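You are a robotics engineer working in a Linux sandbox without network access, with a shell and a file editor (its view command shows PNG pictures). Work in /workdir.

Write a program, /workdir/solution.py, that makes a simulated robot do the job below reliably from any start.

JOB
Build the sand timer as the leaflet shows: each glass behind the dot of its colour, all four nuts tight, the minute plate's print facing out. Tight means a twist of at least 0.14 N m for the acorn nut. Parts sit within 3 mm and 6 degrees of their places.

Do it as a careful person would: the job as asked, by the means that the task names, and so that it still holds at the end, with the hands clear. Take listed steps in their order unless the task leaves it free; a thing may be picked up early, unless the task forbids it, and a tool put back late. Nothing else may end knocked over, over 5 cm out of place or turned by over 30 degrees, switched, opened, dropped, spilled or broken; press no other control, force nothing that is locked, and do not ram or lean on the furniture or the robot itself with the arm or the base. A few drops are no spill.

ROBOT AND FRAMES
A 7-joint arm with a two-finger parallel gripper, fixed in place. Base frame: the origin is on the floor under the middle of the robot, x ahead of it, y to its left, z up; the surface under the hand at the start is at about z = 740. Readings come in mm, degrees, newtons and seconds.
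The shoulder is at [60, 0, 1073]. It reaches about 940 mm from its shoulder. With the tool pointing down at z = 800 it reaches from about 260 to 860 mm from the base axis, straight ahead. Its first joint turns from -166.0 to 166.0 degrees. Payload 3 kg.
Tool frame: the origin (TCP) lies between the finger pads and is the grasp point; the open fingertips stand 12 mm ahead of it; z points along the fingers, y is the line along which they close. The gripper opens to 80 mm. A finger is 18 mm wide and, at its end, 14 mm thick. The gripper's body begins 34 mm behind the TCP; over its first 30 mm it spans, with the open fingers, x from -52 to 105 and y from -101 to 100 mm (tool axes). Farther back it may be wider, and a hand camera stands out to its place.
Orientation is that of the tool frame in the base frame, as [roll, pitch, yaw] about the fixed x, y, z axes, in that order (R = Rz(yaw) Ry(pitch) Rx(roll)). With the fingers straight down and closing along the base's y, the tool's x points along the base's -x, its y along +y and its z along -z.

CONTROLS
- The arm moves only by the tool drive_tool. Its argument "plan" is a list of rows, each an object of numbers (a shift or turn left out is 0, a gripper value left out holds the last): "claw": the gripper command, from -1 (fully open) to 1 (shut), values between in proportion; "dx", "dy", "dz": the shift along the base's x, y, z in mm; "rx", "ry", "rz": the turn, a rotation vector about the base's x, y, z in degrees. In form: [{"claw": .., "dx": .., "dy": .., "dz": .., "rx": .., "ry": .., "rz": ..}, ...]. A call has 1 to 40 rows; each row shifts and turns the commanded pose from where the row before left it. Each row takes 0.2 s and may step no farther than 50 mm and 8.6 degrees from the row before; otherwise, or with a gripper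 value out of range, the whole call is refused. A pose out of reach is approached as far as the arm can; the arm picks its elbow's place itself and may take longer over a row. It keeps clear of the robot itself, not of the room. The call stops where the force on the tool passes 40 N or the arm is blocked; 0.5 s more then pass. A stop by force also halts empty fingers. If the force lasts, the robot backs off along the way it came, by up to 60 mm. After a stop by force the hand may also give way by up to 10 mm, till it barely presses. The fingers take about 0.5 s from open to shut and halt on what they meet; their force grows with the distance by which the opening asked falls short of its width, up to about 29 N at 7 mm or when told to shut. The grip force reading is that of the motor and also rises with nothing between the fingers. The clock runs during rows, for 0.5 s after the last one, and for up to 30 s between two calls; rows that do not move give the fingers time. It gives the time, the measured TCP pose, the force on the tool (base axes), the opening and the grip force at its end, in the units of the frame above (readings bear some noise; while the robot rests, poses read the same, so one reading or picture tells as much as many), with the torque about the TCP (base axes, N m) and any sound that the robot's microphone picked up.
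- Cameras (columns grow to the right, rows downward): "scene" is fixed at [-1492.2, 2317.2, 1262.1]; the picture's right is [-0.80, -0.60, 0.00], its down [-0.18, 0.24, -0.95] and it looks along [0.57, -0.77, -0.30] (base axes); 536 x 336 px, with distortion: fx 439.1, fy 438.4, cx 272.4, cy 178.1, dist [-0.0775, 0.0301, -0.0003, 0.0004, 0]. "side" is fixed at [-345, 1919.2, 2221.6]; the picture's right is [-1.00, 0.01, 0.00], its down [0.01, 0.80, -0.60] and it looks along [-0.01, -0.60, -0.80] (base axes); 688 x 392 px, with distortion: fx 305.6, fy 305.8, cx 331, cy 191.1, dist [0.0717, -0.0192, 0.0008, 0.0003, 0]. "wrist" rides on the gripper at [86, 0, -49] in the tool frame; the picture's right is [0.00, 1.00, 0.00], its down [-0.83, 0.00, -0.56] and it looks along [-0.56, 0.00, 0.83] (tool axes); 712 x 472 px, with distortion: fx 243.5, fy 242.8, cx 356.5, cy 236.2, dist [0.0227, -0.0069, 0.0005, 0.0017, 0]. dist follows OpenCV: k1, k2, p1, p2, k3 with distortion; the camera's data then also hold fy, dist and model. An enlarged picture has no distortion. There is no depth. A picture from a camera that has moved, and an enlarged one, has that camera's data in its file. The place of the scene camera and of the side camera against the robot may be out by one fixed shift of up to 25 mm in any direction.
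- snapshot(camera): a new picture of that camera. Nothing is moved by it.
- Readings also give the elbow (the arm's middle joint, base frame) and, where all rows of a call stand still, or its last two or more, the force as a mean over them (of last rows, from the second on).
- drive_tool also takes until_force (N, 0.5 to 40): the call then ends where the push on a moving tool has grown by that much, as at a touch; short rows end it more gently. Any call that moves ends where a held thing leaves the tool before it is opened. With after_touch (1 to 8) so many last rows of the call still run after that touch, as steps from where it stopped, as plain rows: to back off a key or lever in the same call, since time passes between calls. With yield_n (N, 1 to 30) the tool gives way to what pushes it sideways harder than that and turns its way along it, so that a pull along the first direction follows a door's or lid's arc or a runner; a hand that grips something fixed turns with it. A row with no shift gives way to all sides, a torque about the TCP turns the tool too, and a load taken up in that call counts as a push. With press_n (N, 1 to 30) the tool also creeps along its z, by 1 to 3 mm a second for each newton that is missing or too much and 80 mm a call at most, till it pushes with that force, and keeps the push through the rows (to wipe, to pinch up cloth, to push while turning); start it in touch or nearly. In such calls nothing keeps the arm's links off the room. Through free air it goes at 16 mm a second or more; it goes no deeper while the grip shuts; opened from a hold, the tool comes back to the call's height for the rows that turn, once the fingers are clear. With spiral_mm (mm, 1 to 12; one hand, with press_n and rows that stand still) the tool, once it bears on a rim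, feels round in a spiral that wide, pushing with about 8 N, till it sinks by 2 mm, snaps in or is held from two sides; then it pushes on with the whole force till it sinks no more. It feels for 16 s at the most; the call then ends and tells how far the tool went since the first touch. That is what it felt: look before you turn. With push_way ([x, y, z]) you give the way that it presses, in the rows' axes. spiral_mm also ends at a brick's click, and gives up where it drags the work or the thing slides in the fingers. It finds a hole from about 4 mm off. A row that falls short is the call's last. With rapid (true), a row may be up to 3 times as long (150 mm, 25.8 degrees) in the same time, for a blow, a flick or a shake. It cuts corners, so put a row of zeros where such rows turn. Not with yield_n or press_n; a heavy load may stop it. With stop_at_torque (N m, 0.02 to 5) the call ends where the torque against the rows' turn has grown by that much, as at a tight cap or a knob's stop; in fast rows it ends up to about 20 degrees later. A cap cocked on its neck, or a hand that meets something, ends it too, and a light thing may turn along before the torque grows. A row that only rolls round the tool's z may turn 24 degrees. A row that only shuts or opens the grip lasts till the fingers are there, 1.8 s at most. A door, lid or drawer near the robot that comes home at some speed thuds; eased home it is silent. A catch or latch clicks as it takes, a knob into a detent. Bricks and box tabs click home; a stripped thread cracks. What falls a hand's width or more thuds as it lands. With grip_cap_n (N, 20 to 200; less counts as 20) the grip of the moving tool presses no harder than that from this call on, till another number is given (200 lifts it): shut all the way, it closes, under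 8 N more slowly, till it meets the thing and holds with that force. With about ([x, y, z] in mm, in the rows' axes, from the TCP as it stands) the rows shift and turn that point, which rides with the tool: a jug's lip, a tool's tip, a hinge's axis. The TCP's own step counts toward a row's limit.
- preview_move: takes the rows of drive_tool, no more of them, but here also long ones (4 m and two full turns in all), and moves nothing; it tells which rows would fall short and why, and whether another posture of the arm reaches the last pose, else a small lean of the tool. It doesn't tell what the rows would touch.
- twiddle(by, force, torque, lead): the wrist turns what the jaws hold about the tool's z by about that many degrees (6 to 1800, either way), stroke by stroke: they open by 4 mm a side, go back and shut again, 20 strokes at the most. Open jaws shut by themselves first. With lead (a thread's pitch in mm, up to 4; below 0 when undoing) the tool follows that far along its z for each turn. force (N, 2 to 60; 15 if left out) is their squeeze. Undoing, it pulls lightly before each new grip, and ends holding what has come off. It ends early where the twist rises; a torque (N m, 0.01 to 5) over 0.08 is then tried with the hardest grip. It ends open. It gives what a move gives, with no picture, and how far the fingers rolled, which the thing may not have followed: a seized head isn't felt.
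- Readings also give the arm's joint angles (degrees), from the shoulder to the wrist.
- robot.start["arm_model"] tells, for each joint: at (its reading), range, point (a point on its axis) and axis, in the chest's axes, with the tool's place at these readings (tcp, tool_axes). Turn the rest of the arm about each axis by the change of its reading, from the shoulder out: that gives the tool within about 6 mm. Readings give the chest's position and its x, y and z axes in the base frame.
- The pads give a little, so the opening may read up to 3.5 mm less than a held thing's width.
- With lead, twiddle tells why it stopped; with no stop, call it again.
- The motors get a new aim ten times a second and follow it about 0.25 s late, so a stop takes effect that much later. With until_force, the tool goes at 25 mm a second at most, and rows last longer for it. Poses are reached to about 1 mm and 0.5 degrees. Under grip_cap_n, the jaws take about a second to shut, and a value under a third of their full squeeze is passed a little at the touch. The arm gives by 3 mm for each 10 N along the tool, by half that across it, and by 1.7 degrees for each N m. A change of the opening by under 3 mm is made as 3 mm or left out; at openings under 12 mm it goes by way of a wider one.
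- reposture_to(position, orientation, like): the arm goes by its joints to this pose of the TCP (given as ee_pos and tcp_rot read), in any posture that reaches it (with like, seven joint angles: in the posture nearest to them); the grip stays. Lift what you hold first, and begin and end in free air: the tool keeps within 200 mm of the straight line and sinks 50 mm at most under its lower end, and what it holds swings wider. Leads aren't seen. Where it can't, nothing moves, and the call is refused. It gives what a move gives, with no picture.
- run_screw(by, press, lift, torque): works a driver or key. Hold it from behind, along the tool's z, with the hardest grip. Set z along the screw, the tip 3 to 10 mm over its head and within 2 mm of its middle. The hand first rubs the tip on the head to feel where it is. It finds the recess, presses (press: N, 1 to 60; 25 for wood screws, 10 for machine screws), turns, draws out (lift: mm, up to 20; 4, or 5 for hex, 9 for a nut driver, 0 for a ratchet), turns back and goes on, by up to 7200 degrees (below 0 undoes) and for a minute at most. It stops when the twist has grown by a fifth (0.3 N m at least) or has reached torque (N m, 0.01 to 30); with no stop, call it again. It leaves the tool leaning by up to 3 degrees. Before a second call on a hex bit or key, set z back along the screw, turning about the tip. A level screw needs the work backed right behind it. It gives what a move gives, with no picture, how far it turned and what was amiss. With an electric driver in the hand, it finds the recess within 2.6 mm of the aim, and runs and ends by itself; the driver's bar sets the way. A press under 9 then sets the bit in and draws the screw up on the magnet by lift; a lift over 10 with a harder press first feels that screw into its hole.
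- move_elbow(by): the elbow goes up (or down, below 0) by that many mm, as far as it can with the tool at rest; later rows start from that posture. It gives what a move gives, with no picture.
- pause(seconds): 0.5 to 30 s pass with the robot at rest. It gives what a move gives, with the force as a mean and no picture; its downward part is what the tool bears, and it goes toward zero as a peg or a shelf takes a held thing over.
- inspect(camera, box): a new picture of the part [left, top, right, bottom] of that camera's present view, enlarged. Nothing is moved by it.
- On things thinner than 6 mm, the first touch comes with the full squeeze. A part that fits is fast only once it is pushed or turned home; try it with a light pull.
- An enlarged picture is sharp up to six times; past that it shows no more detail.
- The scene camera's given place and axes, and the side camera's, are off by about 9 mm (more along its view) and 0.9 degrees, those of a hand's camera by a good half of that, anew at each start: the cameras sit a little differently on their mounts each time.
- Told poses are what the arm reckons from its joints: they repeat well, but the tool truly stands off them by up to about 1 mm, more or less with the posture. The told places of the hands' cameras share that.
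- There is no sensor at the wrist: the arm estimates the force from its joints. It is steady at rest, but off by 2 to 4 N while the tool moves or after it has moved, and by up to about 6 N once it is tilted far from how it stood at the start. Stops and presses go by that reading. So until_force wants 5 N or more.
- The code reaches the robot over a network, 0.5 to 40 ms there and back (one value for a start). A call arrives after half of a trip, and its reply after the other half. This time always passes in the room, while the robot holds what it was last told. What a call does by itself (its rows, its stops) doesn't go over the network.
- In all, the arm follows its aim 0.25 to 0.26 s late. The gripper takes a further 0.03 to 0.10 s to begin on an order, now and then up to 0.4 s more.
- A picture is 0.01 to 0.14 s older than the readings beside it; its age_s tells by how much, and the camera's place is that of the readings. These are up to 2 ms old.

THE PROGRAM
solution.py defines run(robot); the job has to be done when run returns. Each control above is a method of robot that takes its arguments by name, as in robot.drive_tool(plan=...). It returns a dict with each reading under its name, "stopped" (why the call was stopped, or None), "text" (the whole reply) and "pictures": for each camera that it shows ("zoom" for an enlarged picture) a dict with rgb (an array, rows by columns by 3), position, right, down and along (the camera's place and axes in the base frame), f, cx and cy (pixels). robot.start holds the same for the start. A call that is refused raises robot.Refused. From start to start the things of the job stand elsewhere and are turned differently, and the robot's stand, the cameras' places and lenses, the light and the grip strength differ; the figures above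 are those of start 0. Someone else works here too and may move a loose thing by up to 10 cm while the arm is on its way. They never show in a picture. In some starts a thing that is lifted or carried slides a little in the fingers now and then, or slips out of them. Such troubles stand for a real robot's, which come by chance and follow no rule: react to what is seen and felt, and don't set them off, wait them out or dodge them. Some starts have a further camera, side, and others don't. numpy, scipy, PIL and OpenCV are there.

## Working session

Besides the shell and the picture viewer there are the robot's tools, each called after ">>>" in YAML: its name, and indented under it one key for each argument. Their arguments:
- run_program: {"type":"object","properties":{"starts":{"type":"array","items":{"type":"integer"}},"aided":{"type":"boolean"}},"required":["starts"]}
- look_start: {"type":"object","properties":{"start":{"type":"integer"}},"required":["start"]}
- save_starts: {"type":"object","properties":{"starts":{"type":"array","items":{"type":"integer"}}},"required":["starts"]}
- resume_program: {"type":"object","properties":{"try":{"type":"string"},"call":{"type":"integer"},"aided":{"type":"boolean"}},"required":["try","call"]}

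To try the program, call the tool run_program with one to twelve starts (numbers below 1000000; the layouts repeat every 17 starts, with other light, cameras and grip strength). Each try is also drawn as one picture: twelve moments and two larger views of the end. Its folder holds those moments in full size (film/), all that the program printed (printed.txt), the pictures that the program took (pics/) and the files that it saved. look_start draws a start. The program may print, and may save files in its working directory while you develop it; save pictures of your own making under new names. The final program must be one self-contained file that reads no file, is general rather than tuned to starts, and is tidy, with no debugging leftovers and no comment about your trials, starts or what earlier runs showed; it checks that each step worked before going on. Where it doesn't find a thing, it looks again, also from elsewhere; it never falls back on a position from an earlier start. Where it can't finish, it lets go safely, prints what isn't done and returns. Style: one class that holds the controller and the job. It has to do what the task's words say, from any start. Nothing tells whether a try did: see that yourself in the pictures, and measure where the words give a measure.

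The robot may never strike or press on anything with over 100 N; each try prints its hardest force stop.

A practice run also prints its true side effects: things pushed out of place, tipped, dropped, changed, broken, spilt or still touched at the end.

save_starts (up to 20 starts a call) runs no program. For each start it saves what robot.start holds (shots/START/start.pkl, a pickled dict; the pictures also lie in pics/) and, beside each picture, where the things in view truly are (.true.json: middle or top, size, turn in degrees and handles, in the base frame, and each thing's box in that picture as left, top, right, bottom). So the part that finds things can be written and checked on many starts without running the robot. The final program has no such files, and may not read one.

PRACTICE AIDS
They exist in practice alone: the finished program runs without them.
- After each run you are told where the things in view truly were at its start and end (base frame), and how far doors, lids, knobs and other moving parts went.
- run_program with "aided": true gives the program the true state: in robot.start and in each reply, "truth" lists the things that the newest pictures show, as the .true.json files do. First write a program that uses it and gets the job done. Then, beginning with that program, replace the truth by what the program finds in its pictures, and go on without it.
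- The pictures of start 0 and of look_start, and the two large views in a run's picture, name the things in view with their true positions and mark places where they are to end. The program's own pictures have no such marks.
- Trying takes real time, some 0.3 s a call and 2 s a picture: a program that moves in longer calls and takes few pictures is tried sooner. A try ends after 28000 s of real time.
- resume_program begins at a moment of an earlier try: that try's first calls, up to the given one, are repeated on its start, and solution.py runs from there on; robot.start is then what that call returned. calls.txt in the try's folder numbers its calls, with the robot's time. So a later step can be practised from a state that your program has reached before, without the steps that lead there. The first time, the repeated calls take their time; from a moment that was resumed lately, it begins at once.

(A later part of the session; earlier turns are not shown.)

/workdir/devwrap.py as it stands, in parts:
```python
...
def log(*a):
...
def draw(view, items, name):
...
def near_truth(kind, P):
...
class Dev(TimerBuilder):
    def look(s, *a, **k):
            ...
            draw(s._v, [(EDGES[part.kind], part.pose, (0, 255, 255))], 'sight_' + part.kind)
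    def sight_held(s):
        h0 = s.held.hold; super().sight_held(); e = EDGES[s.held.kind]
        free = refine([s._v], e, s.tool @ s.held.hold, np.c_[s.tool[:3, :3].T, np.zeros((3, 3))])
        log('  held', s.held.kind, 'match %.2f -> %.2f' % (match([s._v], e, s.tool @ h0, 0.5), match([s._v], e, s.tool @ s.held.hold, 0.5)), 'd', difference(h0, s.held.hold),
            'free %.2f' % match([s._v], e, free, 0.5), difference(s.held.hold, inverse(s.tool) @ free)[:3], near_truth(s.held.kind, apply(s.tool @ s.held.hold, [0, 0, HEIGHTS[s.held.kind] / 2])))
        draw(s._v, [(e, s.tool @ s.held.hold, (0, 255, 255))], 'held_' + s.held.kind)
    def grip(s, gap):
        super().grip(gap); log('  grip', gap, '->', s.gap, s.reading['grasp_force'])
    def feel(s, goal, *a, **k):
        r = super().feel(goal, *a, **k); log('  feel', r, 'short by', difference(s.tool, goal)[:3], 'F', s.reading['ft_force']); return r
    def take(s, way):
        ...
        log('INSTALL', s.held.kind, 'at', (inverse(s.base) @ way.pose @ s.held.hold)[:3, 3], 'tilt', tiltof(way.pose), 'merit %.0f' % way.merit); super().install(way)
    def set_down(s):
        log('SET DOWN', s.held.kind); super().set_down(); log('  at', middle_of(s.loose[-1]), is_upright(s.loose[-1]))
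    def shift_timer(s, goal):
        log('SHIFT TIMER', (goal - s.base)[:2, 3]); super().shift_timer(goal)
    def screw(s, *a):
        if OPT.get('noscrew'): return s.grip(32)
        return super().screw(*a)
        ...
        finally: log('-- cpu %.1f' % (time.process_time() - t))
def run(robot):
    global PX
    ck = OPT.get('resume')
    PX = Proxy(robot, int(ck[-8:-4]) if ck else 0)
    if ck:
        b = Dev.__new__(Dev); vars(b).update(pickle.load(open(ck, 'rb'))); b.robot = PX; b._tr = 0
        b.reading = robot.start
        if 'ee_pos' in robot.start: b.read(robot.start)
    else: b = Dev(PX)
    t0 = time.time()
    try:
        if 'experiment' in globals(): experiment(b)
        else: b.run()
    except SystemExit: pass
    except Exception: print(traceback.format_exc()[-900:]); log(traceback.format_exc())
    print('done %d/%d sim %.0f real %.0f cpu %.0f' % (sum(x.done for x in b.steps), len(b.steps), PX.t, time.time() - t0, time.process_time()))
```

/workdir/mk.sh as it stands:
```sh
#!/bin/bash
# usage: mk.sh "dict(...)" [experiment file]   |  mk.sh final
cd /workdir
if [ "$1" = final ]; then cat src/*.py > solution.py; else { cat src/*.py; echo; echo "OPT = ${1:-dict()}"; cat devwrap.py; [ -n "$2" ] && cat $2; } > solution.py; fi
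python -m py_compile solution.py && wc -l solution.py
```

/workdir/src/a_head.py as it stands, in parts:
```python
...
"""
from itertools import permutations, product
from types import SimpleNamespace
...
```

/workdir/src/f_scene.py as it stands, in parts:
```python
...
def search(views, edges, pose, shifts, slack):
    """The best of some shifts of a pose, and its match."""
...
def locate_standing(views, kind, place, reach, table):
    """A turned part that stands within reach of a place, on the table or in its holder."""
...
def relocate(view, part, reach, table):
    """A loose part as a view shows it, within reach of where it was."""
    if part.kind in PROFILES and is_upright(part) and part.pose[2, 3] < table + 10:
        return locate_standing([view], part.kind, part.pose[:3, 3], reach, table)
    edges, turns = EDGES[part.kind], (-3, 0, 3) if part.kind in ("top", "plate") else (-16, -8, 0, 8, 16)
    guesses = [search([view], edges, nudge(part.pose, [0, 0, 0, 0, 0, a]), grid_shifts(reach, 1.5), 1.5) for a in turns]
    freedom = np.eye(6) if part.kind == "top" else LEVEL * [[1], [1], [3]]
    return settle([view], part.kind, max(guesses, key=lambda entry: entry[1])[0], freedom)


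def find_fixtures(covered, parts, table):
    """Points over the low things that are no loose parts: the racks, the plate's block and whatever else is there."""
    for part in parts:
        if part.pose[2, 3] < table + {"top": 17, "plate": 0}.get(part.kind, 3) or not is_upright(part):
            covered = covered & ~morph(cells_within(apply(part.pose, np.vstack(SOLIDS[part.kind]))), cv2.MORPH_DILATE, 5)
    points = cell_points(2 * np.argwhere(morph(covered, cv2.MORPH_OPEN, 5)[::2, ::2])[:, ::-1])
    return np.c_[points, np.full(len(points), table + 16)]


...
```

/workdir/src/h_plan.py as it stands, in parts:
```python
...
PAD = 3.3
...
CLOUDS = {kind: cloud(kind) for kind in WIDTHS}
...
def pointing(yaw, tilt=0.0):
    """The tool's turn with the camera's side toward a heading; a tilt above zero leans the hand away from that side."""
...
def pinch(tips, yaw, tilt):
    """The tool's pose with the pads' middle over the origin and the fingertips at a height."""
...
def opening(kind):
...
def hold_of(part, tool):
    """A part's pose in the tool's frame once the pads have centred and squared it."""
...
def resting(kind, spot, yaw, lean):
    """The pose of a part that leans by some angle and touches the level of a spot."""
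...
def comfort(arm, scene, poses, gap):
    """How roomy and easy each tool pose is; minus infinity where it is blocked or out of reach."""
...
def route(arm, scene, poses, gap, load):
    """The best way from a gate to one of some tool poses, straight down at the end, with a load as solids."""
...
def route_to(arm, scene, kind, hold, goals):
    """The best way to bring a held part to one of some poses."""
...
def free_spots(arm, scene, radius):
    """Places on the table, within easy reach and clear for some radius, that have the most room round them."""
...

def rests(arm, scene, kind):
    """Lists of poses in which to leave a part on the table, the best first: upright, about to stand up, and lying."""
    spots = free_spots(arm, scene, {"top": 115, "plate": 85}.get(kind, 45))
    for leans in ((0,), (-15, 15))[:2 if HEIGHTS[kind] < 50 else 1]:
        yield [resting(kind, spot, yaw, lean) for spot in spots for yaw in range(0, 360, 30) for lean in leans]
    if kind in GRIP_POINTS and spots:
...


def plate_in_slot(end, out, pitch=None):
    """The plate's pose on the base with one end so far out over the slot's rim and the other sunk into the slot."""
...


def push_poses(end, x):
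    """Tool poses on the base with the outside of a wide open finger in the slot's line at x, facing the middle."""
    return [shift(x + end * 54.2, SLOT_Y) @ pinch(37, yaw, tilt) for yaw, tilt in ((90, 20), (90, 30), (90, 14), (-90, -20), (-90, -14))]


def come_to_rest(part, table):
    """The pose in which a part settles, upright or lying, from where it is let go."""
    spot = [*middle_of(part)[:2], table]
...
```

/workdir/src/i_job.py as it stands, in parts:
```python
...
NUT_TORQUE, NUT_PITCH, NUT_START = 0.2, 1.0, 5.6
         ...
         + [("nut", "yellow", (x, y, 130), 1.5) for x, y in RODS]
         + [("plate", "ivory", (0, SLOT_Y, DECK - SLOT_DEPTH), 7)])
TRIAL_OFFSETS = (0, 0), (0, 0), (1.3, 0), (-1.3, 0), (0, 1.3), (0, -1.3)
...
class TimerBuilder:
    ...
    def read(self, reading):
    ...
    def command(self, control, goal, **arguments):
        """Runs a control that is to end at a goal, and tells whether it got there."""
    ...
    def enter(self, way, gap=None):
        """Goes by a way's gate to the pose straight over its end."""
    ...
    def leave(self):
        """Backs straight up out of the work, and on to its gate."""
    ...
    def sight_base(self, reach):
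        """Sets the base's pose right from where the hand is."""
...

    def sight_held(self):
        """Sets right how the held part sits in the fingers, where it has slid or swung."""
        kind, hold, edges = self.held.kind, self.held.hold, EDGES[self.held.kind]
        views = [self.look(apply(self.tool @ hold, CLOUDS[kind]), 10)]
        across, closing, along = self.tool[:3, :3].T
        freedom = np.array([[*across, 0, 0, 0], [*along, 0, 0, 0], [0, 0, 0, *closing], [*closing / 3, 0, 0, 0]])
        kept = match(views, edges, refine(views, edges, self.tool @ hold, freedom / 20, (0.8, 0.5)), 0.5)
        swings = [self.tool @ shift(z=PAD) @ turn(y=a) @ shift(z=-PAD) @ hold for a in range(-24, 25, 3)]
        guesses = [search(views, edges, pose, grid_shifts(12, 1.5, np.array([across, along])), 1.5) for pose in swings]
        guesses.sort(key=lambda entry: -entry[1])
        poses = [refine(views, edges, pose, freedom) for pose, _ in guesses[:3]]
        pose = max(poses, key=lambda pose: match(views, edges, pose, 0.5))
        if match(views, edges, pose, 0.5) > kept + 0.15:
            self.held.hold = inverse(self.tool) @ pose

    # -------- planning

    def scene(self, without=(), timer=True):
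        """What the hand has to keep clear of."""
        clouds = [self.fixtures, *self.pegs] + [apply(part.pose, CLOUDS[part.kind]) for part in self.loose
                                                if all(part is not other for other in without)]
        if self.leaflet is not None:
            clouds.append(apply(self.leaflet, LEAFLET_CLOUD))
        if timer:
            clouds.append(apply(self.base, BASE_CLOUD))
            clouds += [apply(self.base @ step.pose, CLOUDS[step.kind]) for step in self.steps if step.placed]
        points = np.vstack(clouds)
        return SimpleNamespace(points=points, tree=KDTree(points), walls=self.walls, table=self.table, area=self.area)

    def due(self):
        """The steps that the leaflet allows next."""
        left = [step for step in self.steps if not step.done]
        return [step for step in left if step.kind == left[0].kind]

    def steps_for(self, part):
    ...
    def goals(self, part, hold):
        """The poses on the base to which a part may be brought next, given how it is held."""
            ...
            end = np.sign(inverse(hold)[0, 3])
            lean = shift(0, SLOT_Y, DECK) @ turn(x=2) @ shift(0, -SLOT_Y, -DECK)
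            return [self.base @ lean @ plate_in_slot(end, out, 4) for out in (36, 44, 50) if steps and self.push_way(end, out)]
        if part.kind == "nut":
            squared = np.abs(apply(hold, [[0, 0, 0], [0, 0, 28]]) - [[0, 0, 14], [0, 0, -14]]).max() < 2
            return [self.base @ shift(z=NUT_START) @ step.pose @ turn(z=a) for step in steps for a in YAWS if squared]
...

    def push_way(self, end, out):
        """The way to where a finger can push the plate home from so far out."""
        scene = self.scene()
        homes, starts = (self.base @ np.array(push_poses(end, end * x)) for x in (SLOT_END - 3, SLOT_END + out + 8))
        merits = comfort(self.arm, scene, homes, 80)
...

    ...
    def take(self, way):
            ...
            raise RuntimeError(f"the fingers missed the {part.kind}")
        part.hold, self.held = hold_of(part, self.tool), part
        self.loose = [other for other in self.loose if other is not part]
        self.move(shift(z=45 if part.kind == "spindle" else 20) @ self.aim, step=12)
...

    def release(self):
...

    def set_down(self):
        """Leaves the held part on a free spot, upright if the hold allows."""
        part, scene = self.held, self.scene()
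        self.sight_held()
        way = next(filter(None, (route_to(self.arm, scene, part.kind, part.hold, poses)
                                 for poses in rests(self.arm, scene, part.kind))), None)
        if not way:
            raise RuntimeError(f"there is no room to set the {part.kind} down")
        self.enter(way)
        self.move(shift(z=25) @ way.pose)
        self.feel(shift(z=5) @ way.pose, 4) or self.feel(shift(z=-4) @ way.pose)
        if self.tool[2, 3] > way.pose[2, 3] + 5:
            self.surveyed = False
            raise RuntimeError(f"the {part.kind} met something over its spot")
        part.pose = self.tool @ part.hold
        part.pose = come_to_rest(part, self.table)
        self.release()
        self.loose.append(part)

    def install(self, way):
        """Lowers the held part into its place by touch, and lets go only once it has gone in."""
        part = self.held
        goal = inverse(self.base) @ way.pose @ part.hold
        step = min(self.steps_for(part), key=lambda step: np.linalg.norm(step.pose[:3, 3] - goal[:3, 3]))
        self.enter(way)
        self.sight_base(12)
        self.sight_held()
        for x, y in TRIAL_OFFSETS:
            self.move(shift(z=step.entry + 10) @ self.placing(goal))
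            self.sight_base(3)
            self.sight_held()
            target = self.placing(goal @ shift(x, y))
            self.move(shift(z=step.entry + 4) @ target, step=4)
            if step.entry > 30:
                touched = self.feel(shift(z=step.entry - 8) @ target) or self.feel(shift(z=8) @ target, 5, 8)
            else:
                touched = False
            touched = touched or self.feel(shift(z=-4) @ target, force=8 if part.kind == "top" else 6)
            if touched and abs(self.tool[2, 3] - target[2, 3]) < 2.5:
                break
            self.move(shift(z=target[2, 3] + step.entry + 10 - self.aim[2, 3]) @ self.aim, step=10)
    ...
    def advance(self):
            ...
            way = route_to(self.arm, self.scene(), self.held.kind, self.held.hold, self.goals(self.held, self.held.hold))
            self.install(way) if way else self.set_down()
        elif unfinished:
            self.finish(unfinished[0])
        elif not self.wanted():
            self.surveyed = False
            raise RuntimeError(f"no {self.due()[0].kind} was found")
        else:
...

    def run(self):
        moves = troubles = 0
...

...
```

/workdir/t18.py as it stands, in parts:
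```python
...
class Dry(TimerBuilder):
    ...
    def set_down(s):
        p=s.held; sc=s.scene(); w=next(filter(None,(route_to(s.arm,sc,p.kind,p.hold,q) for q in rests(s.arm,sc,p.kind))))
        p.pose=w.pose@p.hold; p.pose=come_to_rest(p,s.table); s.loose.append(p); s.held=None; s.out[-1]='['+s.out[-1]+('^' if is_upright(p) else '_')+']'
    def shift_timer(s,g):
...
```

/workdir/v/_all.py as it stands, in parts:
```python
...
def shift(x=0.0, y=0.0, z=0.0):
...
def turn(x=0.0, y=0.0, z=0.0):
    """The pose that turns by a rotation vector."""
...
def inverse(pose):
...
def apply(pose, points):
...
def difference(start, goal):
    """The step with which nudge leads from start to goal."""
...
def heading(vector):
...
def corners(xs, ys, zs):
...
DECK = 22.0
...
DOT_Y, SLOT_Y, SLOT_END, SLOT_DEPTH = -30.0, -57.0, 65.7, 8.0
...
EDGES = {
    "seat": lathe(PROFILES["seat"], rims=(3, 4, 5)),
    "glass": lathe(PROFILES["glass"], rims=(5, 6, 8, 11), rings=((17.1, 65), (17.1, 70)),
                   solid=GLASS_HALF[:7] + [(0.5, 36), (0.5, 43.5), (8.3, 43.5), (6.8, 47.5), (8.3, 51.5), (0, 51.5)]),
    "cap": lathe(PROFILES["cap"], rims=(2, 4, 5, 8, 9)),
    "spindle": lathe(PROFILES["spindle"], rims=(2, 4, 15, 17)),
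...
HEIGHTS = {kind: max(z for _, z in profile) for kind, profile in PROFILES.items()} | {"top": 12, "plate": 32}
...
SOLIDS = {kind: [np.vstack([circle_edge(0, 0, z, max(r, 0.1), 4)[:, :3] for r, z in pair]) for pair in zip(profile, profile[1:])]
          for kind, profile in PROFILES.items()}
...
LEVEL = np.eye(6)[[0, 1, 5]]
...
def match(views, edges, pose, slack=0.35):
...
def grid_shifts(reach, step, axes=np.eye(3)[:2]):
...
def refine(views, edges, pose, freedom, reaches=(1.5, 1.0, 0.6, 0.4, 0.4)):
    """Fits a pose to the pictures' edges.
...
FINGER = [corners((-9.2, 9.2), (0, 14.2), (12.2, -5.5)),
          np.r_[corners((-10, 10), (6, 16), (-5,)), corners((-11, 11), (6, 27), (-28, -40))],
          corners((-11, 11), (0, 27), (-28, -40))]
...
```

View /workdir/v/m.png

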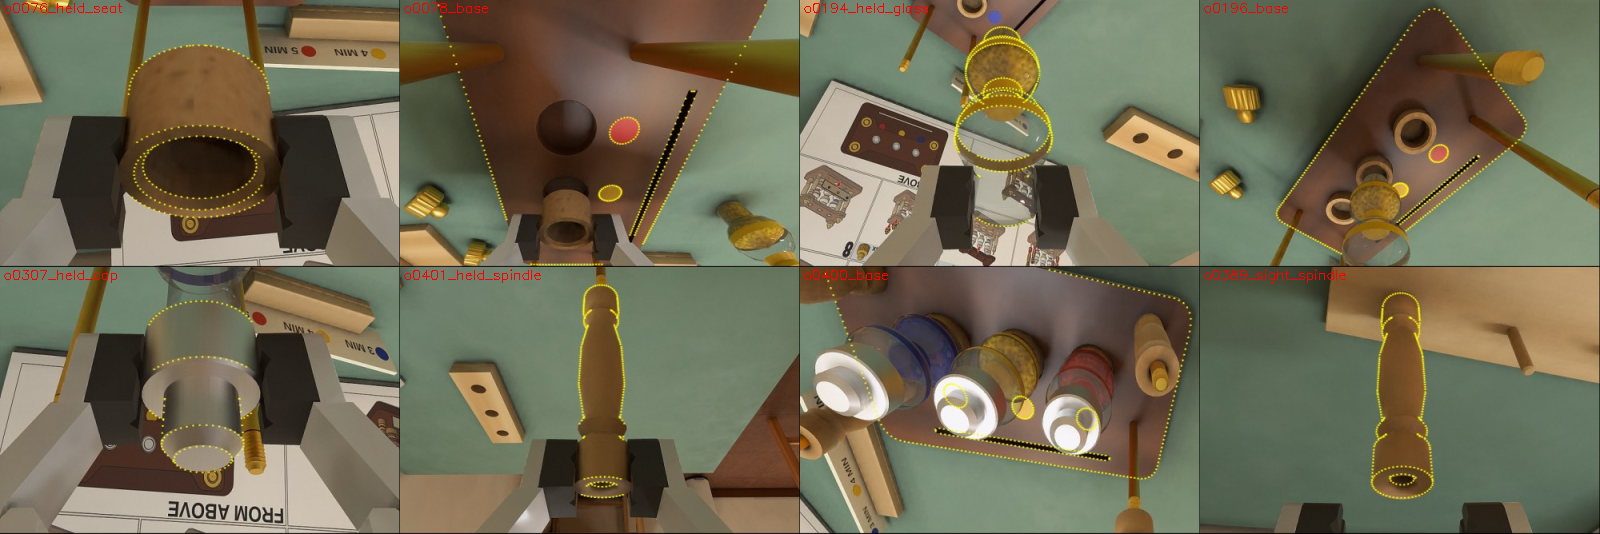

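```bash
cd /workdir; cp -r src src_v1; python - <<'EOF'
p='src/f_scene.py'; s=open(p).read()
s=s.replace('''        return locate_standing([view], part.kind, part.pose[:3, 3], reach, table)
''','''        found = locate_standing([view], part.kind, part.pose[:3, 3], reach, table)
        found.pose[:3, :3] = part.pose[:3, :3]
        return found
''')
s=s.replace('''def find_fixtures(''','''def plate_in_slot(end, out):
    """The plate's pose on the base with one end so far out over the slot's rim and the other on the slot's floor."""
    pitch = np.degrees(np.arcsin(SLOT_DEPTH / (130 - out)))
    return shift(end * SLOT_END, SLOT_Y, DECK) @ turn(y=-end * pitch) @ shift(x=end * (out - 65))


def locate_in_slot(view, base):
    """How well a view shows the plate in the base's slot, which end stands out (0 for neither), and how far."""
    floor = shift(0, SLOT_Y, DECK - SLOT_DEPTH)
    cases = [(0, 0, floor)] + [(end, out, plate_in_slot(end, out)) for end in (-1, 1) for out in range(0, 60, 3)]
    along, across = base[:3, :2].T
    freedom = [[*along, 0, 0, 0], [*across / 3, 0, 0, 0], [0, 0, 0, *along], [0, 0, 0, 0, 0, 0.3]]
    fits = []
    for end, out, pose in cases:
        leaning = [base @ floor @ turn(x=lean) @ inverse(floor) @ pose for lean in range(-8, 9, 2)]
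        pose = max(leaning, key=lambda pose: match([view], plate_edges, pose, 1.0))
        fits.append((match([view], plate_edges, refine([view], plate_edges, pose, freedom, (1.0, 0.6, 0.4)), 0.5), end, out))
    return max(fits)


def find_fixtures(''')
open(p,'w').write(s)

p='src/h_plan.py'; s=open(p).read()
a=s.index('def plate_in_slot('); b=s.index('def push_poses(')
s=s[:a]+s[b:]
s=s.replace('''def rests(arm, scene, kind):
    """Lists of poses in which to leave a part on the table, the best first: upright, about to stand up, and lying."""
    spots = free_spots(arm, scene, {"top": 115, "plate": 85}.get(kind, 45))
''','''def rests(arm, scene, kind):
    """Lists of poses in which to leave a part on the table, the best first: upright, about to stand up, and lying."""
    spots = [] if kind == "plate" else free_spots(arm, scene, 115 if kind == "top" else 45)
''')
s=s.replace('''    return [shift(x + end * 54.2, SLOT_Y) @ pinch(37, yaw, tilt) for yaw, tilt in ((90, 20), (90, 30), (90, 14), (-90, -20), (-90, -14))]''',
'''    stances = (90, 20), (90, 30), (90, 14), (-90, -20), (-90, -14)
    return np.array([shift(x + end * 54.2, SLOT_Y) @ pinch(37, yaw, tilt) for yaw, tilt in stances])''')
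open(p,'w').write(s)

p='src/i_job.py'; s=open(p).read()
s=s.replace('(0, SLOT_Y, DECK - SLOT_DEPTH), 7)])','(0, SLOT_Y, DECK - SLOT_DEPTH), SLOT_DEPTH + 1)])')
a=s.index('    def sight_held('); b=s.index('    # -------- planning')
s=s[:a]+'''    def sight_held(self):
        """Sets right how the held part sits in the fingers, also where it has slid or swung."""
        kind, hold, edges = self.held.kind, self.held.hold, EDGES[self.held.kind]
        views = [self.look(apply(self.tool @ hold, CLOUDS[kind]), 10)]
        across, closing, along = self.tool[:3, :3].T
        kept = refine(views, edges, self.tool @ hold, LEVEL * [[1], [1], [0.3]], (1.0, 0.6, 0.4, 0.4))
        swings = [self.tool @ shift(z=PAD) @ turn(y=a) @ shift(z=-PAD) @ hold for a in range(-24, 25, 3)]
        guesses = [search(views, edges, pose, grid_shifts(12, 1.5, np.array([across, along])), 1.5) for pose in swings]
        guesses.sort(key=lambda entry: -entry[1])
        freedom = [[*across, 0, 0, 0], [*along, 0, 0, 0], [0, 0, 0, *closing], [*closing / 3, 0, 0, 0]]
        slid = max((refine(views, edges, pose, freedom) for pose, _ in guesses[:3]), key=lambda pose: match(views, edges, pose, 0.5))
        gain = match(views, edges, slid, 0.5) - match(views, edges, kept, 0.5)
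        self.held.hold = inverse(self.tool) @ (slid if gain > 0.15 else kept)

    def sight_fitted(self, step):
        """Whether a part is seen in its place on the base, from where the hand is."""
        place, edges = self.base @ step.pose, EDGES[step.kind]
        views = [self.look(apply(place, CLOUDS[step.kind]), 8)]
        pose = refine(views, edges, place, np.eye(6)[:3])
        return match(views, edges, pose, 0.5) > 0.4 and np.linalg.norm(pose[:3, 3] - place[:3, 3]) < 3

    def sight_plate(self):
        """Looks at the timer's front: which end of the plate stands out of the slot (0 for neither), and how far."""
        scene = self.scene()
        stations = ([self.base @ shift(0, SLOT_Y - ahead, 175) @ pointing(yaw) for yaw in range(-150, -29, 30)] for ahead in (60, 25, -10))
        way = next(filter(None, (route(self.arm, scene, poses, 80, FINGER[0]) for poses in stations)), None)
        if not way:
            raise RuntimeError("the timer's front can't be looked at")
        self.enter(way, 80)
        self.sight_base(12)
        return locate_in_slot(self.look(apply(self.base, corners((-125, 125), (SLOT_Y,), (DECK, 60))), 5), self.base)

'''+s[b:]
s=s.replace('''            lean = shift(0, SLOT_Y, DECK) @ turn(x=2) @ shift(0, -SLOT_Y, -DECK)
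            return [self.base @ lean @ plate_in_slot(end, out, 4) for out in (36, 44, 50) if steps and self.push_way(end, out)]
''','''            poses = [plate_in_slot(end, out) for out in (36, 44, 50) if steps and self.push_way(end, out)]
            return [self.base @ pose @ turn(x=2) @ turn(y=-0.7 * end) for pose in poses]
''')
s=s.replace('''        if part.kind == "nut":
            squared''','''        if hold[2, 2] > -0.85:
            return []
        if part.kind == "nut":
            squared''')
s=s.replace("(self.base @ np.array(push_poses(end, end * x)) for x in","(self.base @ push_poses(end, end * x) for x in")
s=s.replace('''        part.hold, self.held = hold_of(part, self.tool), part
''','''        part.hold, self.held = hold_of(part, self.tool), part
''')
a=s.index('    def set_down('); b=s.index('    def shift_timer(')
s=s[:a]+'''    def set_down(self):
        """Leaves the held part on a free spot, upright if the hold allows, or else where it was taken from."""
        part, scene = self.held, self.scene()
        self.sight_held()
        choices = chain(rests(self.arm, scene, part.kind), [[part.pose]])
        way = next(filter(None, (route_to(self.arm, scene, part.kind, part.hold, poses) for poses in choices)), None)
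        if not way:
            raise RuntimeError(f"there is no room to set the {part.kind} down")
        self.enter(way)
        self.move(shift(z=25) @ way.pose)
        if not self.feel(shift(z=5) @ way.pose, 4):
            self.feel(shift(z=-4) @ way.pose)
        if self.tool[2, 3] > way.pose[2, 3] + 5:
            self.surveyed = False
            raise RuntimeError(f"the {part.kind} met something over its spot")
        part.pose = come_to_rest(part.kind, self.tool @ part.hold)
        self.release()
        self.loose.append(part)

    def install(self, way):
        """Brings the held part into its place, and lets go only once it has gone in."""
        part = self.held
        goal = inverse(self.base) @ way.pose @ part.hold
        step = min(self.steps_for(part), key=lambda step: np.linalg.norm(step.pose[:3, 3] - goal[:3, 3]))
        self.enter(way)
        self.sight_base(12)
        self.sight_held()
        for x, y in TRIAL_OFFSETS:
            self.move(shift(z=step.entry + 10) @ self.placing(goal))
            self.sight_base(3)
            self.sight_held()
            target = self.placing(goal @ shift(x, y))
            if self.lower(step, target):
                break
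            self.move(shift(z=target[2, 3] + step.entry + 10 - self.aim[2, 3]) @ self.aim, step=10)
        else:
            raise RuntimeError(f"the {part.kind} does not go in")
        step.placed, step.way = True, way
        if part.kind == "nut":
            self.held = None
            self.screw(step)
        else:
            self.release()
        if part.kind != "plate":
            self.confirm(step)

    def placing(self, goal):
        """The tool's pose that puts the held part at a pose on the base, provided that the hand has room there."""
        target = self.base @ goal @ inverse(self.held.hold)
        if not np.isfinite(comfort(self.arm, self.scene(), [target], self.gap)[0]) or not self.goals(self.held, self.held.hold):
            raise RuntimeError(f"the {self.held.kind} can no longer go in this way")
        return target

    def lower(self, step, target):
        """Lowers the held part by touch, and tells whether it has come to rest as deep as it should."""
        self.move(shift(z=step.entry + 4) @ target, step=4)
        if step.kind == "plate":
            # The leading corner is drawn across the slot as it sinks, so that it catches there.
            sweep = (2, 2), (2, -1), (-2, -3), (0, -4)
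            self.move(*(shift(*side * self.base[:2, 1], step.entry + z) @ target for side, z in sweep), step=0.7)
        if step.kind == "spindle" and not self.feel(shift(z=step.entry - 8) @ target):
            self.feel(shift(z=8) @ target, 5, 8)
        height = np.inf
        while target[2, 3] + 2.5 < self.tool[2, 3] < height - 1.5:
            height = self.tool[2, 3]
            self.feel(shift(z=-5) @ target)
        return -(1.6 if step.kind == "plate" else 2.5) < self.tool[2, 3] - target[2, 3] < 2.5

    def screw(self, step):
        """Turns the nut between the fingers down till the twist has twice risen to what is asked."""
        stops = 0
        for _ in range(7):
            self.command(self.robot.twiddle, None, by=1800, force=15, torque=NUT_TORQUE, lead=NUT_PITCH)
            reason = self.reading["stopped"] or ""
            stops = stops + 1 if "torque asked" in reason or "too hard" in reason else 0
            if stops == 2 or self.tool[2, 3] < self.table + 142.5:
                break
        self.move(shift(z=30) @ self.aim, step=15)
        if stops < 2:
            raise RuntimeError("a nut does not come tight")

    def confirm(self, step):
        """Counts a step as done if its part is seen in place, and else as yet to do."""
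        self.sight_base(12)
        step.done = step.placed = self.sight_fitted(step)
        if not step.done:
            self.surveyed = False
            raise RuntimeError(f"the {step.kind} is not seen in its place")

    def finish(self, step):
        """Goes back to a part that is on the base, to bring it fully home and check it."""
        if step.kind == "plate":
            self.push_plate(step)
            return
        self.enter(step.way, opening(step.kind))
        if step.kind == "nut":
            self.sight_base(12)
            grip = shift(*apply(self.base @ step.pose, [0, 0, 16]) - self.aim[:3, 3]) @ self.aim
            self.move(shift(z=20) @ grip)
            self.feel(grip, 3, 7)
            self.screw(step)
        self.confirm(step)

    def push_plate(self, step):
        """Looks at the plate, and unless it is home, slides it along the slot with a finger till it drops in."""
        score, end, out = self.sight_plate()
        if score < 0.5:
            step.placed = self.surveyed = False
            raise RuntimeError("the plate is not seen in its slot")
        step.done = end == 0
        if step.done:
            return
        way = self.push_way(end, out)
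        if not way:
            raise RuntimeError("there is no room to push the plate home")
        self.enter(way, 80)
        self.move(shift(z=30) @ way.pose)
        if self.feel(way.pose, 3, 7):
            raise RuntimeError("the hand met something beside the plate")
        self.feel(shift(*-end * (out + 11) * self.base[:2, 0]) @ way.pose, 2, 6)
        self.move(way.pose, step=10)

'''+s[b:]
s=s.replace('''            self.install(way) if way else self.set_down()
''','''            if way:
                self.install(way)
            else:
                self.set_down()
''')
a=s.index('    def run(self):'); b=s.index('def run(robot):')
s=s[:a]+'''    def withdraw(self):
        """Sets down whatever is still held, and takes the hand clear."""
        self.leave()
        if self.held:
            self.set_down()
            self.leave()

    def attempt(self, action):
        """Does something, and tells whether it went without trouble."""
        try:
            action()
        except (RuntimeError, self.robot.Refused) as trouble:
            print(f"Trouble: {trouble}")
            return False
        return True

    def run(self):
        moves = troubles = 0
        while self.due() and moves < 24 and troubles < 7:
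            done = sum(step.done for step in self.steps)
            troubles += not self.attempt(self.advance)
            moves += 1
            if sum(step.done for step in self.steps) > done:
                moves = troubles = 0
        for _ in range(3):
            if self.attempt(self.withdraw):
                break
        left = [step.kind for step in self.steps if not step.done]
        print(f"Not done: {', '.join(left)}." if left else "The sand timer is built.")


'''+s[b:]
open(p,'w').write(s)
p='src/a_head.py'; s=open(p).read()
s=s.replace("import permutations, product","import chain, permutations, product"); open(p,'w').write(s)
p='src/h_plan.py'; s=open(p).read()
a=s.index('def come_to_rest(')
s=s[:a]+'''def come_to_rest(kind, pose):
    """The pose in which a part settles, upright or lying, from where it is let go."""
    spot = [*apply(pose, [0, 0, HEIGHTS[kind] / 2])[:2], apply(pose, np.vstack(SOLIDS[kind]))[:, 2].min()]
    if pose[2, 2] > 0.9:
        return resting(kind, spot, heading(pose[:3, 0]), 0)
    return resting(kind, spot, heading(pose[:3, 2]), 90)
'''
open(p,'w').write(s)

p='devwrap.py'; s=open(p).read()
s=s.replace('''    def grip(s, gap):''','''    def sight_fitted(s, step):
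        r = super().sight_fitted(step); e = EDGES[step.kind]; place = s.base @ step.pose
        pose = refine([s._v], e, place, np.eye(6)[:3])
        log('  check %.2f' % match([s._v], e, pose, 0.5), difference(place, pose)[:3], r); draw(s._v, [(e, pose, (0, 255, 255))], 'fitted_' + step.kind); return r
    def sight_plate(s):
        r = super().sight_plate(); log('  check plate %.2f' % r[0], r[1:], near_truth('plate', apply(s.base, [0, SLOT_Y, 30])))
        draw(s._v, [(plate_edges, s.base @ (plate_in_slot(*r[1:]) if r[1] else shift(0, SLOT_Y, 14)), (0, 255, 255))], 'slot'); return r
    def push_plate(s, step):
        log('PUSH'); super().push_plate(step)
    def move(s, *a, **k):
        super().move(*a, **k)
        if k.get('step', 45) <= 4: log('  pre-err', difference(s.tool, s.aim), 'F', s.reading['ft_force'])
    def grip(s, gap):''')
s=s.replace("'short by', difference(s.tool, goal)[:3],","'short by', difference(s.tool, goal)[:3], difference(s.tool, goal)[3:],")
s=s.replace("return s.grip(32)","s.grip(32); return s.move(shift(z=30) @ s.aim)")
open(p,'w').write(s)
p='t18.py'; s=open(p).read()
s=s.replace("p.pose=w.pose@p.hold; p.pose=come_to_rest(p,s.table)","p.pose=come_to_rest(p.kind,w.pose@p.hold)"); open(p,'w').write(s)
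EOF
timeout 500 python t18.py 11 1 & timeout 500 python t18.py 3 8; wait; ./mk.sh "dict(troubles=4, save=True)"
```

```text
The sand timer is built.
3 18s se+0/-9 se+10/-10 se+10/-10 gl+0/-0 gl-10/-2 gl+0/-3 ca+0/-1 ca+0/-1 ca+0/-1 sp+0/-2 sp+0/-2 sp+0/-2 sp+0/-5 to+0/-7 nu+0/-1 [nu+50/-10^] nu+0/-1 [nu+50/-9^] nu+0/-1 [nu-25/-4_] [nu+50/-8^] nu+0/-1 pl+35/-11r0 x51 +29/-7
The sand timer is built.
11 28s se+0/-9 se+10/-10 se+10/-10 gl+0/-0 gl+0/-3 gl+0/-3 ca+0/-5 ca-10/-6 [ca+50/-21^] ca+0/-1 sp+0/-2 sp+0/-2 sp-10/-3 sp+20/-7 to+0/-7 [nu+50/-8^] nu+0/-1 [nu-25/-4_] [nu+50/-8^] nu+0/-1 SHIFT[26. 15.] [nu+50/-8^] nu+0/-1 SHIFT[30.  0.] [nu-25/-3_] [nu+50/-8^] nu+0/-1 pl+24/-23r13 x51 +19/-10
The sand timer is built.
8 12s se+0/-9 se+10/-10 se+10/-11 gl+0/-0 gl-10/-2 gl+0/-3 ca+0/-1 ca+0/-1 ca+0/-1 sp+0/-2 sp+0/-2 sp+0/-2 sp-10/-5 to+6/-8 nu+0/-1 nu+0/-1 nu+0/-1 [nu+50/-8^] nu+0/-1 pl+35/-13r5 x51 +29/-7
The sand timer is built.
1 10s se+0/-9 se+10/-9 se+10/-10 gl+0/-0 gl+0/-3 gl+0/-3 ca+0/-1 ca+0/-3 ca+20/-6 sp+0/-2 sp+0/-2 sp+0/-2 sp-10/-3 to+15/-7 nu+0/-1 nu+0/-1 [nu+0/-3_] [nu+50/-9^] nu+0/-1 [nu+50/-9^] nu+0/-1 pl+35/-17r0 x-51 +29/-7
1835 solution.py
```

>>> run_program:
  starts: [85,18,28,20]
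  aided: true

```text
start 85: the program ran to its end; ended at 628 s after 548 calls; force stops 0; side effects: none; picture: runs/017_start85/film.png
truly, at the start (base frame, mm): timer base middle [591.0, -55.0, 808.0], turned 169.0 degrees; cork seat middle [575.0, 134.0, 750.0], turned 59.0 degrees; blue sand glass middle [705.0, 300.0, 793.0], turned 90.0 degrees; steel cap middle [424.0, 133.0, 753.0], turned -48.0 degrees; cork seat middle [870.0, 317.0, 750.0], turned 102.0 degrees; yellow sand glass middle [660.0, 74.0, 787.0], turned 147.0 degrees; steel cap middle [518.0, 261.0, 753.0], turned -25.0 degrees; cork seat middle [791.0, 323.0, 750.0], turned 147.0 degrees; red sand glass middle [705.0, 370.0, 793.0], turned 90.0 degrees; steel cap middle [498.0, 351.0, 753.0], turned -31.0 degrees; spindle middle [752.0, -257.0, 796.0], turned 86.0 degrees; spindle middle [748.0, -317.0, 796.0], turned 86.0 degrees; spindle middle [744.0, -376.0, 796.0], turned 86.0 degrees; spindle middle [740.0, -436.0, 796.0], turned 86.0 degrees; timer top middle [470.0, -298.0, 746.0], turned 94.0 degrees; minute plate middle [750.0, 11.0, 761.0], turned -104.0 degrees
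truly, at the end (base frame, mm): timer base middle [591.0, -55.0, 808.0], turned 169.0 degrees; cork seat middle [589.0, -67.0, 764.0], turned -53.0 degrees; blue sand glass middle [634.0, -76.0, 807.0], turned 19.0 degrees; steel cap middle [544.0, -58.0, 856.0], turned -108.0 degrees; cork seat middle [634.0, -75.0, 764.0], turned 162.0 degrees; yellow sand glass middle [589.0, -67.0, 807.0], turned 127.0 degrees; steel cap middle [635.0, -76.0, 856.0], turned -86.0 degrees; cork seat middle [544.0, -58.0, 764.0], turned -25.0 degrees; red sand glass middle [544.0, -58.0, 807.0], turned 12.0 degrees; steel cap middle [589.0, -66.0, 856.0], turned -81.0 degrees; spindle middle [506.0, -79.0, 810.0], turned 110.0 degrees; spindle middle [673.0, -54.0, 810.0], turned 112.0 degrees; spindle middle [662.0, -110.0, 810.0], turned 59.0 degrees; spindle middle [516.0, -25.0, 810.0], turned 52.0 degrees; timer top middle [545.0, 393.0, 746.0], turned -174.0 degrees; minute plate middle [750.0, 11.0, 761.0], turned -104.0 degrees
Trouble: the base is not where it was
Trouble: the base is not where it was
Trouble: the base is not where it was
Trouble: the top has slipped out of the fingers
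done 13/19 sim 628 real 1029 cpu 63

start 18: the program ran to its end; ended at 529 s after 458 calls; force stops 0; side effects: none; picture: runs/017_start18/film.png
truly, at the start (base frame, mm): timer base middle [646.0, 38.0, 808.0], turned -99.0 degrees; cork seat middle [446.0, 65.0, 750.0], turned -165.0 degrees; blue sand glass middle [687.0, 285.0, 793.0], turned 75.0 degrees; steel cap middle [534.0, 192.0, 753.0], turned -13.0 degrees; cork seat middle [458.0, 445.0, 750.0], turned 51.0 degrees; yellow sand glass middle [668.0, 217.0, 793.0], turned 75.0 degrees; steel cap middle [698.0, 462.0, 753.0], turned -86.0 degrees; cork seat middle [501.0, 258.0, 750.0], turned -62.0 degrees; red sand glass middle [705.0, 352.0, 793.0], turned 75.0 degrees; steel cap middle [826.0, 343.0, 753.0], turned -173.0 degrees; spindle middle [747.0, -237.0, 796.0], turned 87.0 degrees; spindle middle [744.0, -297.0, 796.0], turned 87.0 degrees; spindle middle [740.0, -356.0, 796.0], turned 87.0 degrees; spindle middle [737.0, -416.0, 796.0], turned 87.0 degrees; timer top middle [650.0, -353.0, 764.0], turned 90.0 degrees; minute plate middle [763.0, 71.0, 761.0], turned -86.0 degrees
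truly, at the end (base frame, mm): timer base middle [646.0, 38.0, 808.0], turned -99.0 degrees; cork seat middle [665.0, 82.0, 764.0], turned 5.0 degrees; blue sand glass middle [666.0, 81.0, 807.0], turned 76.0 degrees; steel cap middle [659.0, 36.0, 856.0], turned -42.0 degrees; cork seat middle [659.0, 36.0, 764.0], turned 32.0 degrees; yellow sand glass middle [659.0, 36.0, 807.0], turned 76.0 degrees; steel cap middle [431.0, 171.0, 752.0], turned 179.0 degrees; cork seat middle [652.0, -10.0, 764.0], turned -71.0 degrees; red sand glass middle [652.0, -9.0, 807.0], turned 76.0 degrees; steel cap middle [652.0, -9.0, 856.0], turned 59.0 degrees; spindle middle [747.0, -237.0, 796.0], turned 87.0 degrees; spindle middle [744.0, -297.0, 796.0], turned 87.0 degrees; spindle middle [740.0, -356.0, 796.0], turned 87.0 degrees; spindle middle [737.0, -416.0, 796.0], turned 87.0 degrees; timer top middle [650.0, -353.0, 764.0], turned 90.0 degrees; minute plate middle [763.0, 71.0, 761.0], turned -86.0 degrees
Trouble: the cap has slipped out of the fingers
Trouble: no cap was found
Trouble: no cap was found
Trouble: the cap is not where it was
done 8/19 sim 529 real 800 cpu 116

start 28: the program ran to its end; ended at 606 s after 536 calls; force stops 0; side effects: timer top is still touched; picture: runs/017_start28/film.png
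truly, at the start (base frame, mm): timer base middle [429.0, 37.0, 808.0], turned -11.0 degrees; cork seat middle [589.0, 368.0, 750.0], turned 78.0 degrees; blue sand glass middle [700.0, 300.0, 793.0], turned 86.0 degrees; steel cap middle [458.0, 146.0, 753.0], turned 5.0 degrees; cork seat middle [715.0, 74.0, 750.0], turned 75.0 degrees; yellow sand glass middle [695.0, 231.0, 793.0], turned 86.0 degrees; steel cap middle [396.0, 147.0, 753.0], turned 68.0 degrees; cork seat middle [595.0, 120.0, 750.0], turned 92.0 degrees; red sand glass middle [705.0, 370.0, 793.0], turned 86.0 degrees; steel cap middle [878.0, 344.0, 753.0], turned 23.0 degrees; spindle middle [780.0, -151.0, 796.0], turned 86.0 degrees; spindle middle [776.0, -210.0, 796.0], turned 86.0 degrees; spindle middle [772.0, -270.0, 796.0], turned 86.0 degrees; spindle middle [768.0, -330.0, 796.0], turned 86.0 degrees; timer top middle [697.0, -235.0, 764.0], turned -94.0 degrees; minute plate middle [785.0, 101.0, 761.0], turned -89.0 degrees
truly, at the end (base frame, mm): timer base middle [429.0, 37.0, 808.0], turned -11.0 degrees; blue sand glass middle [386.0, 57.0, 807.0], turned 15.0 degrees; steel cap middle [432.0, 49.0, 856.0], turned 134.0 degrees; yellow sand glass middle [431.0, 49.0, 807.0], turned 45.0 degrees; red sand glass middle [477.0, 41.0, 807.0], turned 15.0 degrees; spindle middle [505.0, 7.0, 810.0], turned 146.0 degrees; spindle middle [516.0, 62.0, 810.0], turned 106.0 degrees; spindle middle [358.0, 91.0, 810.0], turned -121.0 degrees; spindle middle [348.0, 36.0, 810.0], turned 15.0 degrees; timer top middle [432.0, 48.0, 921.0], turned 169.0 degrees; minute plate middle [785.0, 101.0, 761.0], turned -89.0 degrees; acorn nut middle [511.0, -138.0, 750.0], turned -103.0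 degrees; acorn nut middle [416.0, -250.0, 750.0], turned 36.0 degrees; acorn nut middle [595.0, -314.0, 750.0], turned -106.0 degrees; holder block middle [700.0, 300.0, 750.0], turned -94.0 degrees; peg board middle [722.0, -237.0, 760.0], turned -94.0 degrees
Trouble: there is no way to fit a cap
Trouble: there is no way to fit a cap
Trouble: there is no way to fit a cap
Trouble: the base is not where it was
done 13/19 sim 606 real 966 cpu 81

start 20: the program ran to its end; ended at 578 s after 518 calls; force stops 0; side effects: timer top is still touched; picture: runs/017_start20/film.png
truly, at the start (base frame, mm): timer base middle [519.0, 35.0, 808.0], turned -15.0 degrees; cork seat middle [634.0, 387.0, 750.0], turned 111.0 degrees; blue sand glass middle [752.0, 327.0, 793.0], turned 88.0 degrees; steel cap middle [567.0, 282.0, 753.0], turned 61.0 degrees; cork seat middle [442.0, 184.0, 750.0], turned 61.0 degrees; yellow sand glass middle [750.0, 257.0, 793.0], turned 88.0 degrees; steel cap middle [507.0, 404.0, 753.0], turned 117.0 degrees; cork seat middle [512.0, 263.0, 750.0], turned 122.0 degrees; red sand glass middle [754.0, 397.0, 793.0], turned 88.0 degrees; steel cap middle [628.0, 194.0, 753.0], turned -142.0 degrees; spindle middle [791.0, -101.0, 796.0], turned 90.0 degrees; spindle middle [791.0, -161.0, 796.0], turned 90.0 degrees; spindle middle [790.0, -221.0, 796.0], turned 90.0 degrees; spindle middle [790.0, -281.0, 796.0], turned 90.0 degrees; timer top middle [713.0, -191.0, 764.0], turned -90.0 degrees; minute plate middle [759.0, 82.0, 761.0], turned -103.0 degrees
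truly, at the end (base frame, mm): timer base middle [518.0, 35.0, 808.0], turned -15.0 degrees; cork seat middle [566.0, 34.0, 764.0], turned 150.0 degrees; blue sand glass middle [477.0, 58.0, 807.0], turned 13.0 degrees; steel cap middle [477.0, 58.0, 856.0], turned -7.0 degrees; cork seat middle [477.0, 58.0, 764.0], turned 3.0 degrees; yellow sand glass middle [522.0, 46.0, 807.0], turned 43.0 degrees; steel cap middle [521.0, 46.0, 856.0], turned 52.0 degrees; cork seat middle [521.0, 46.0, 764.0], turned 37.0 degrees; red sand glass middle [566.0, 35.0, 807.0], turned 3.0 degrees; steel cap middle [565.0, 34.0, 856.0], turned 163.0 degrees; spindle middle [452.0, 95.0, 810.0], turned 133.0 degrees; spindle middle [606.0, 53.0, 810.0], turned 117.0 degrees; spindle middle [437.0, 41.0, 810.0], turned 139.0 degrees; spindle middle [591.0, -1.0, 810.0], turned 165.0 degrees; timer top middle [521.0, 46.0, 921.0], turned -15.0 degrees; minute plate middle [759.0, 82.0, 761.0], turned -103.0 degrees
Trouble: the seat does not go in
Trouble: the base is not where it was
Trouble: the top has slipped out of the fingers
Trouble: the base is not where it was
done 13/19 sim 578 real 923 cpu 60
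```

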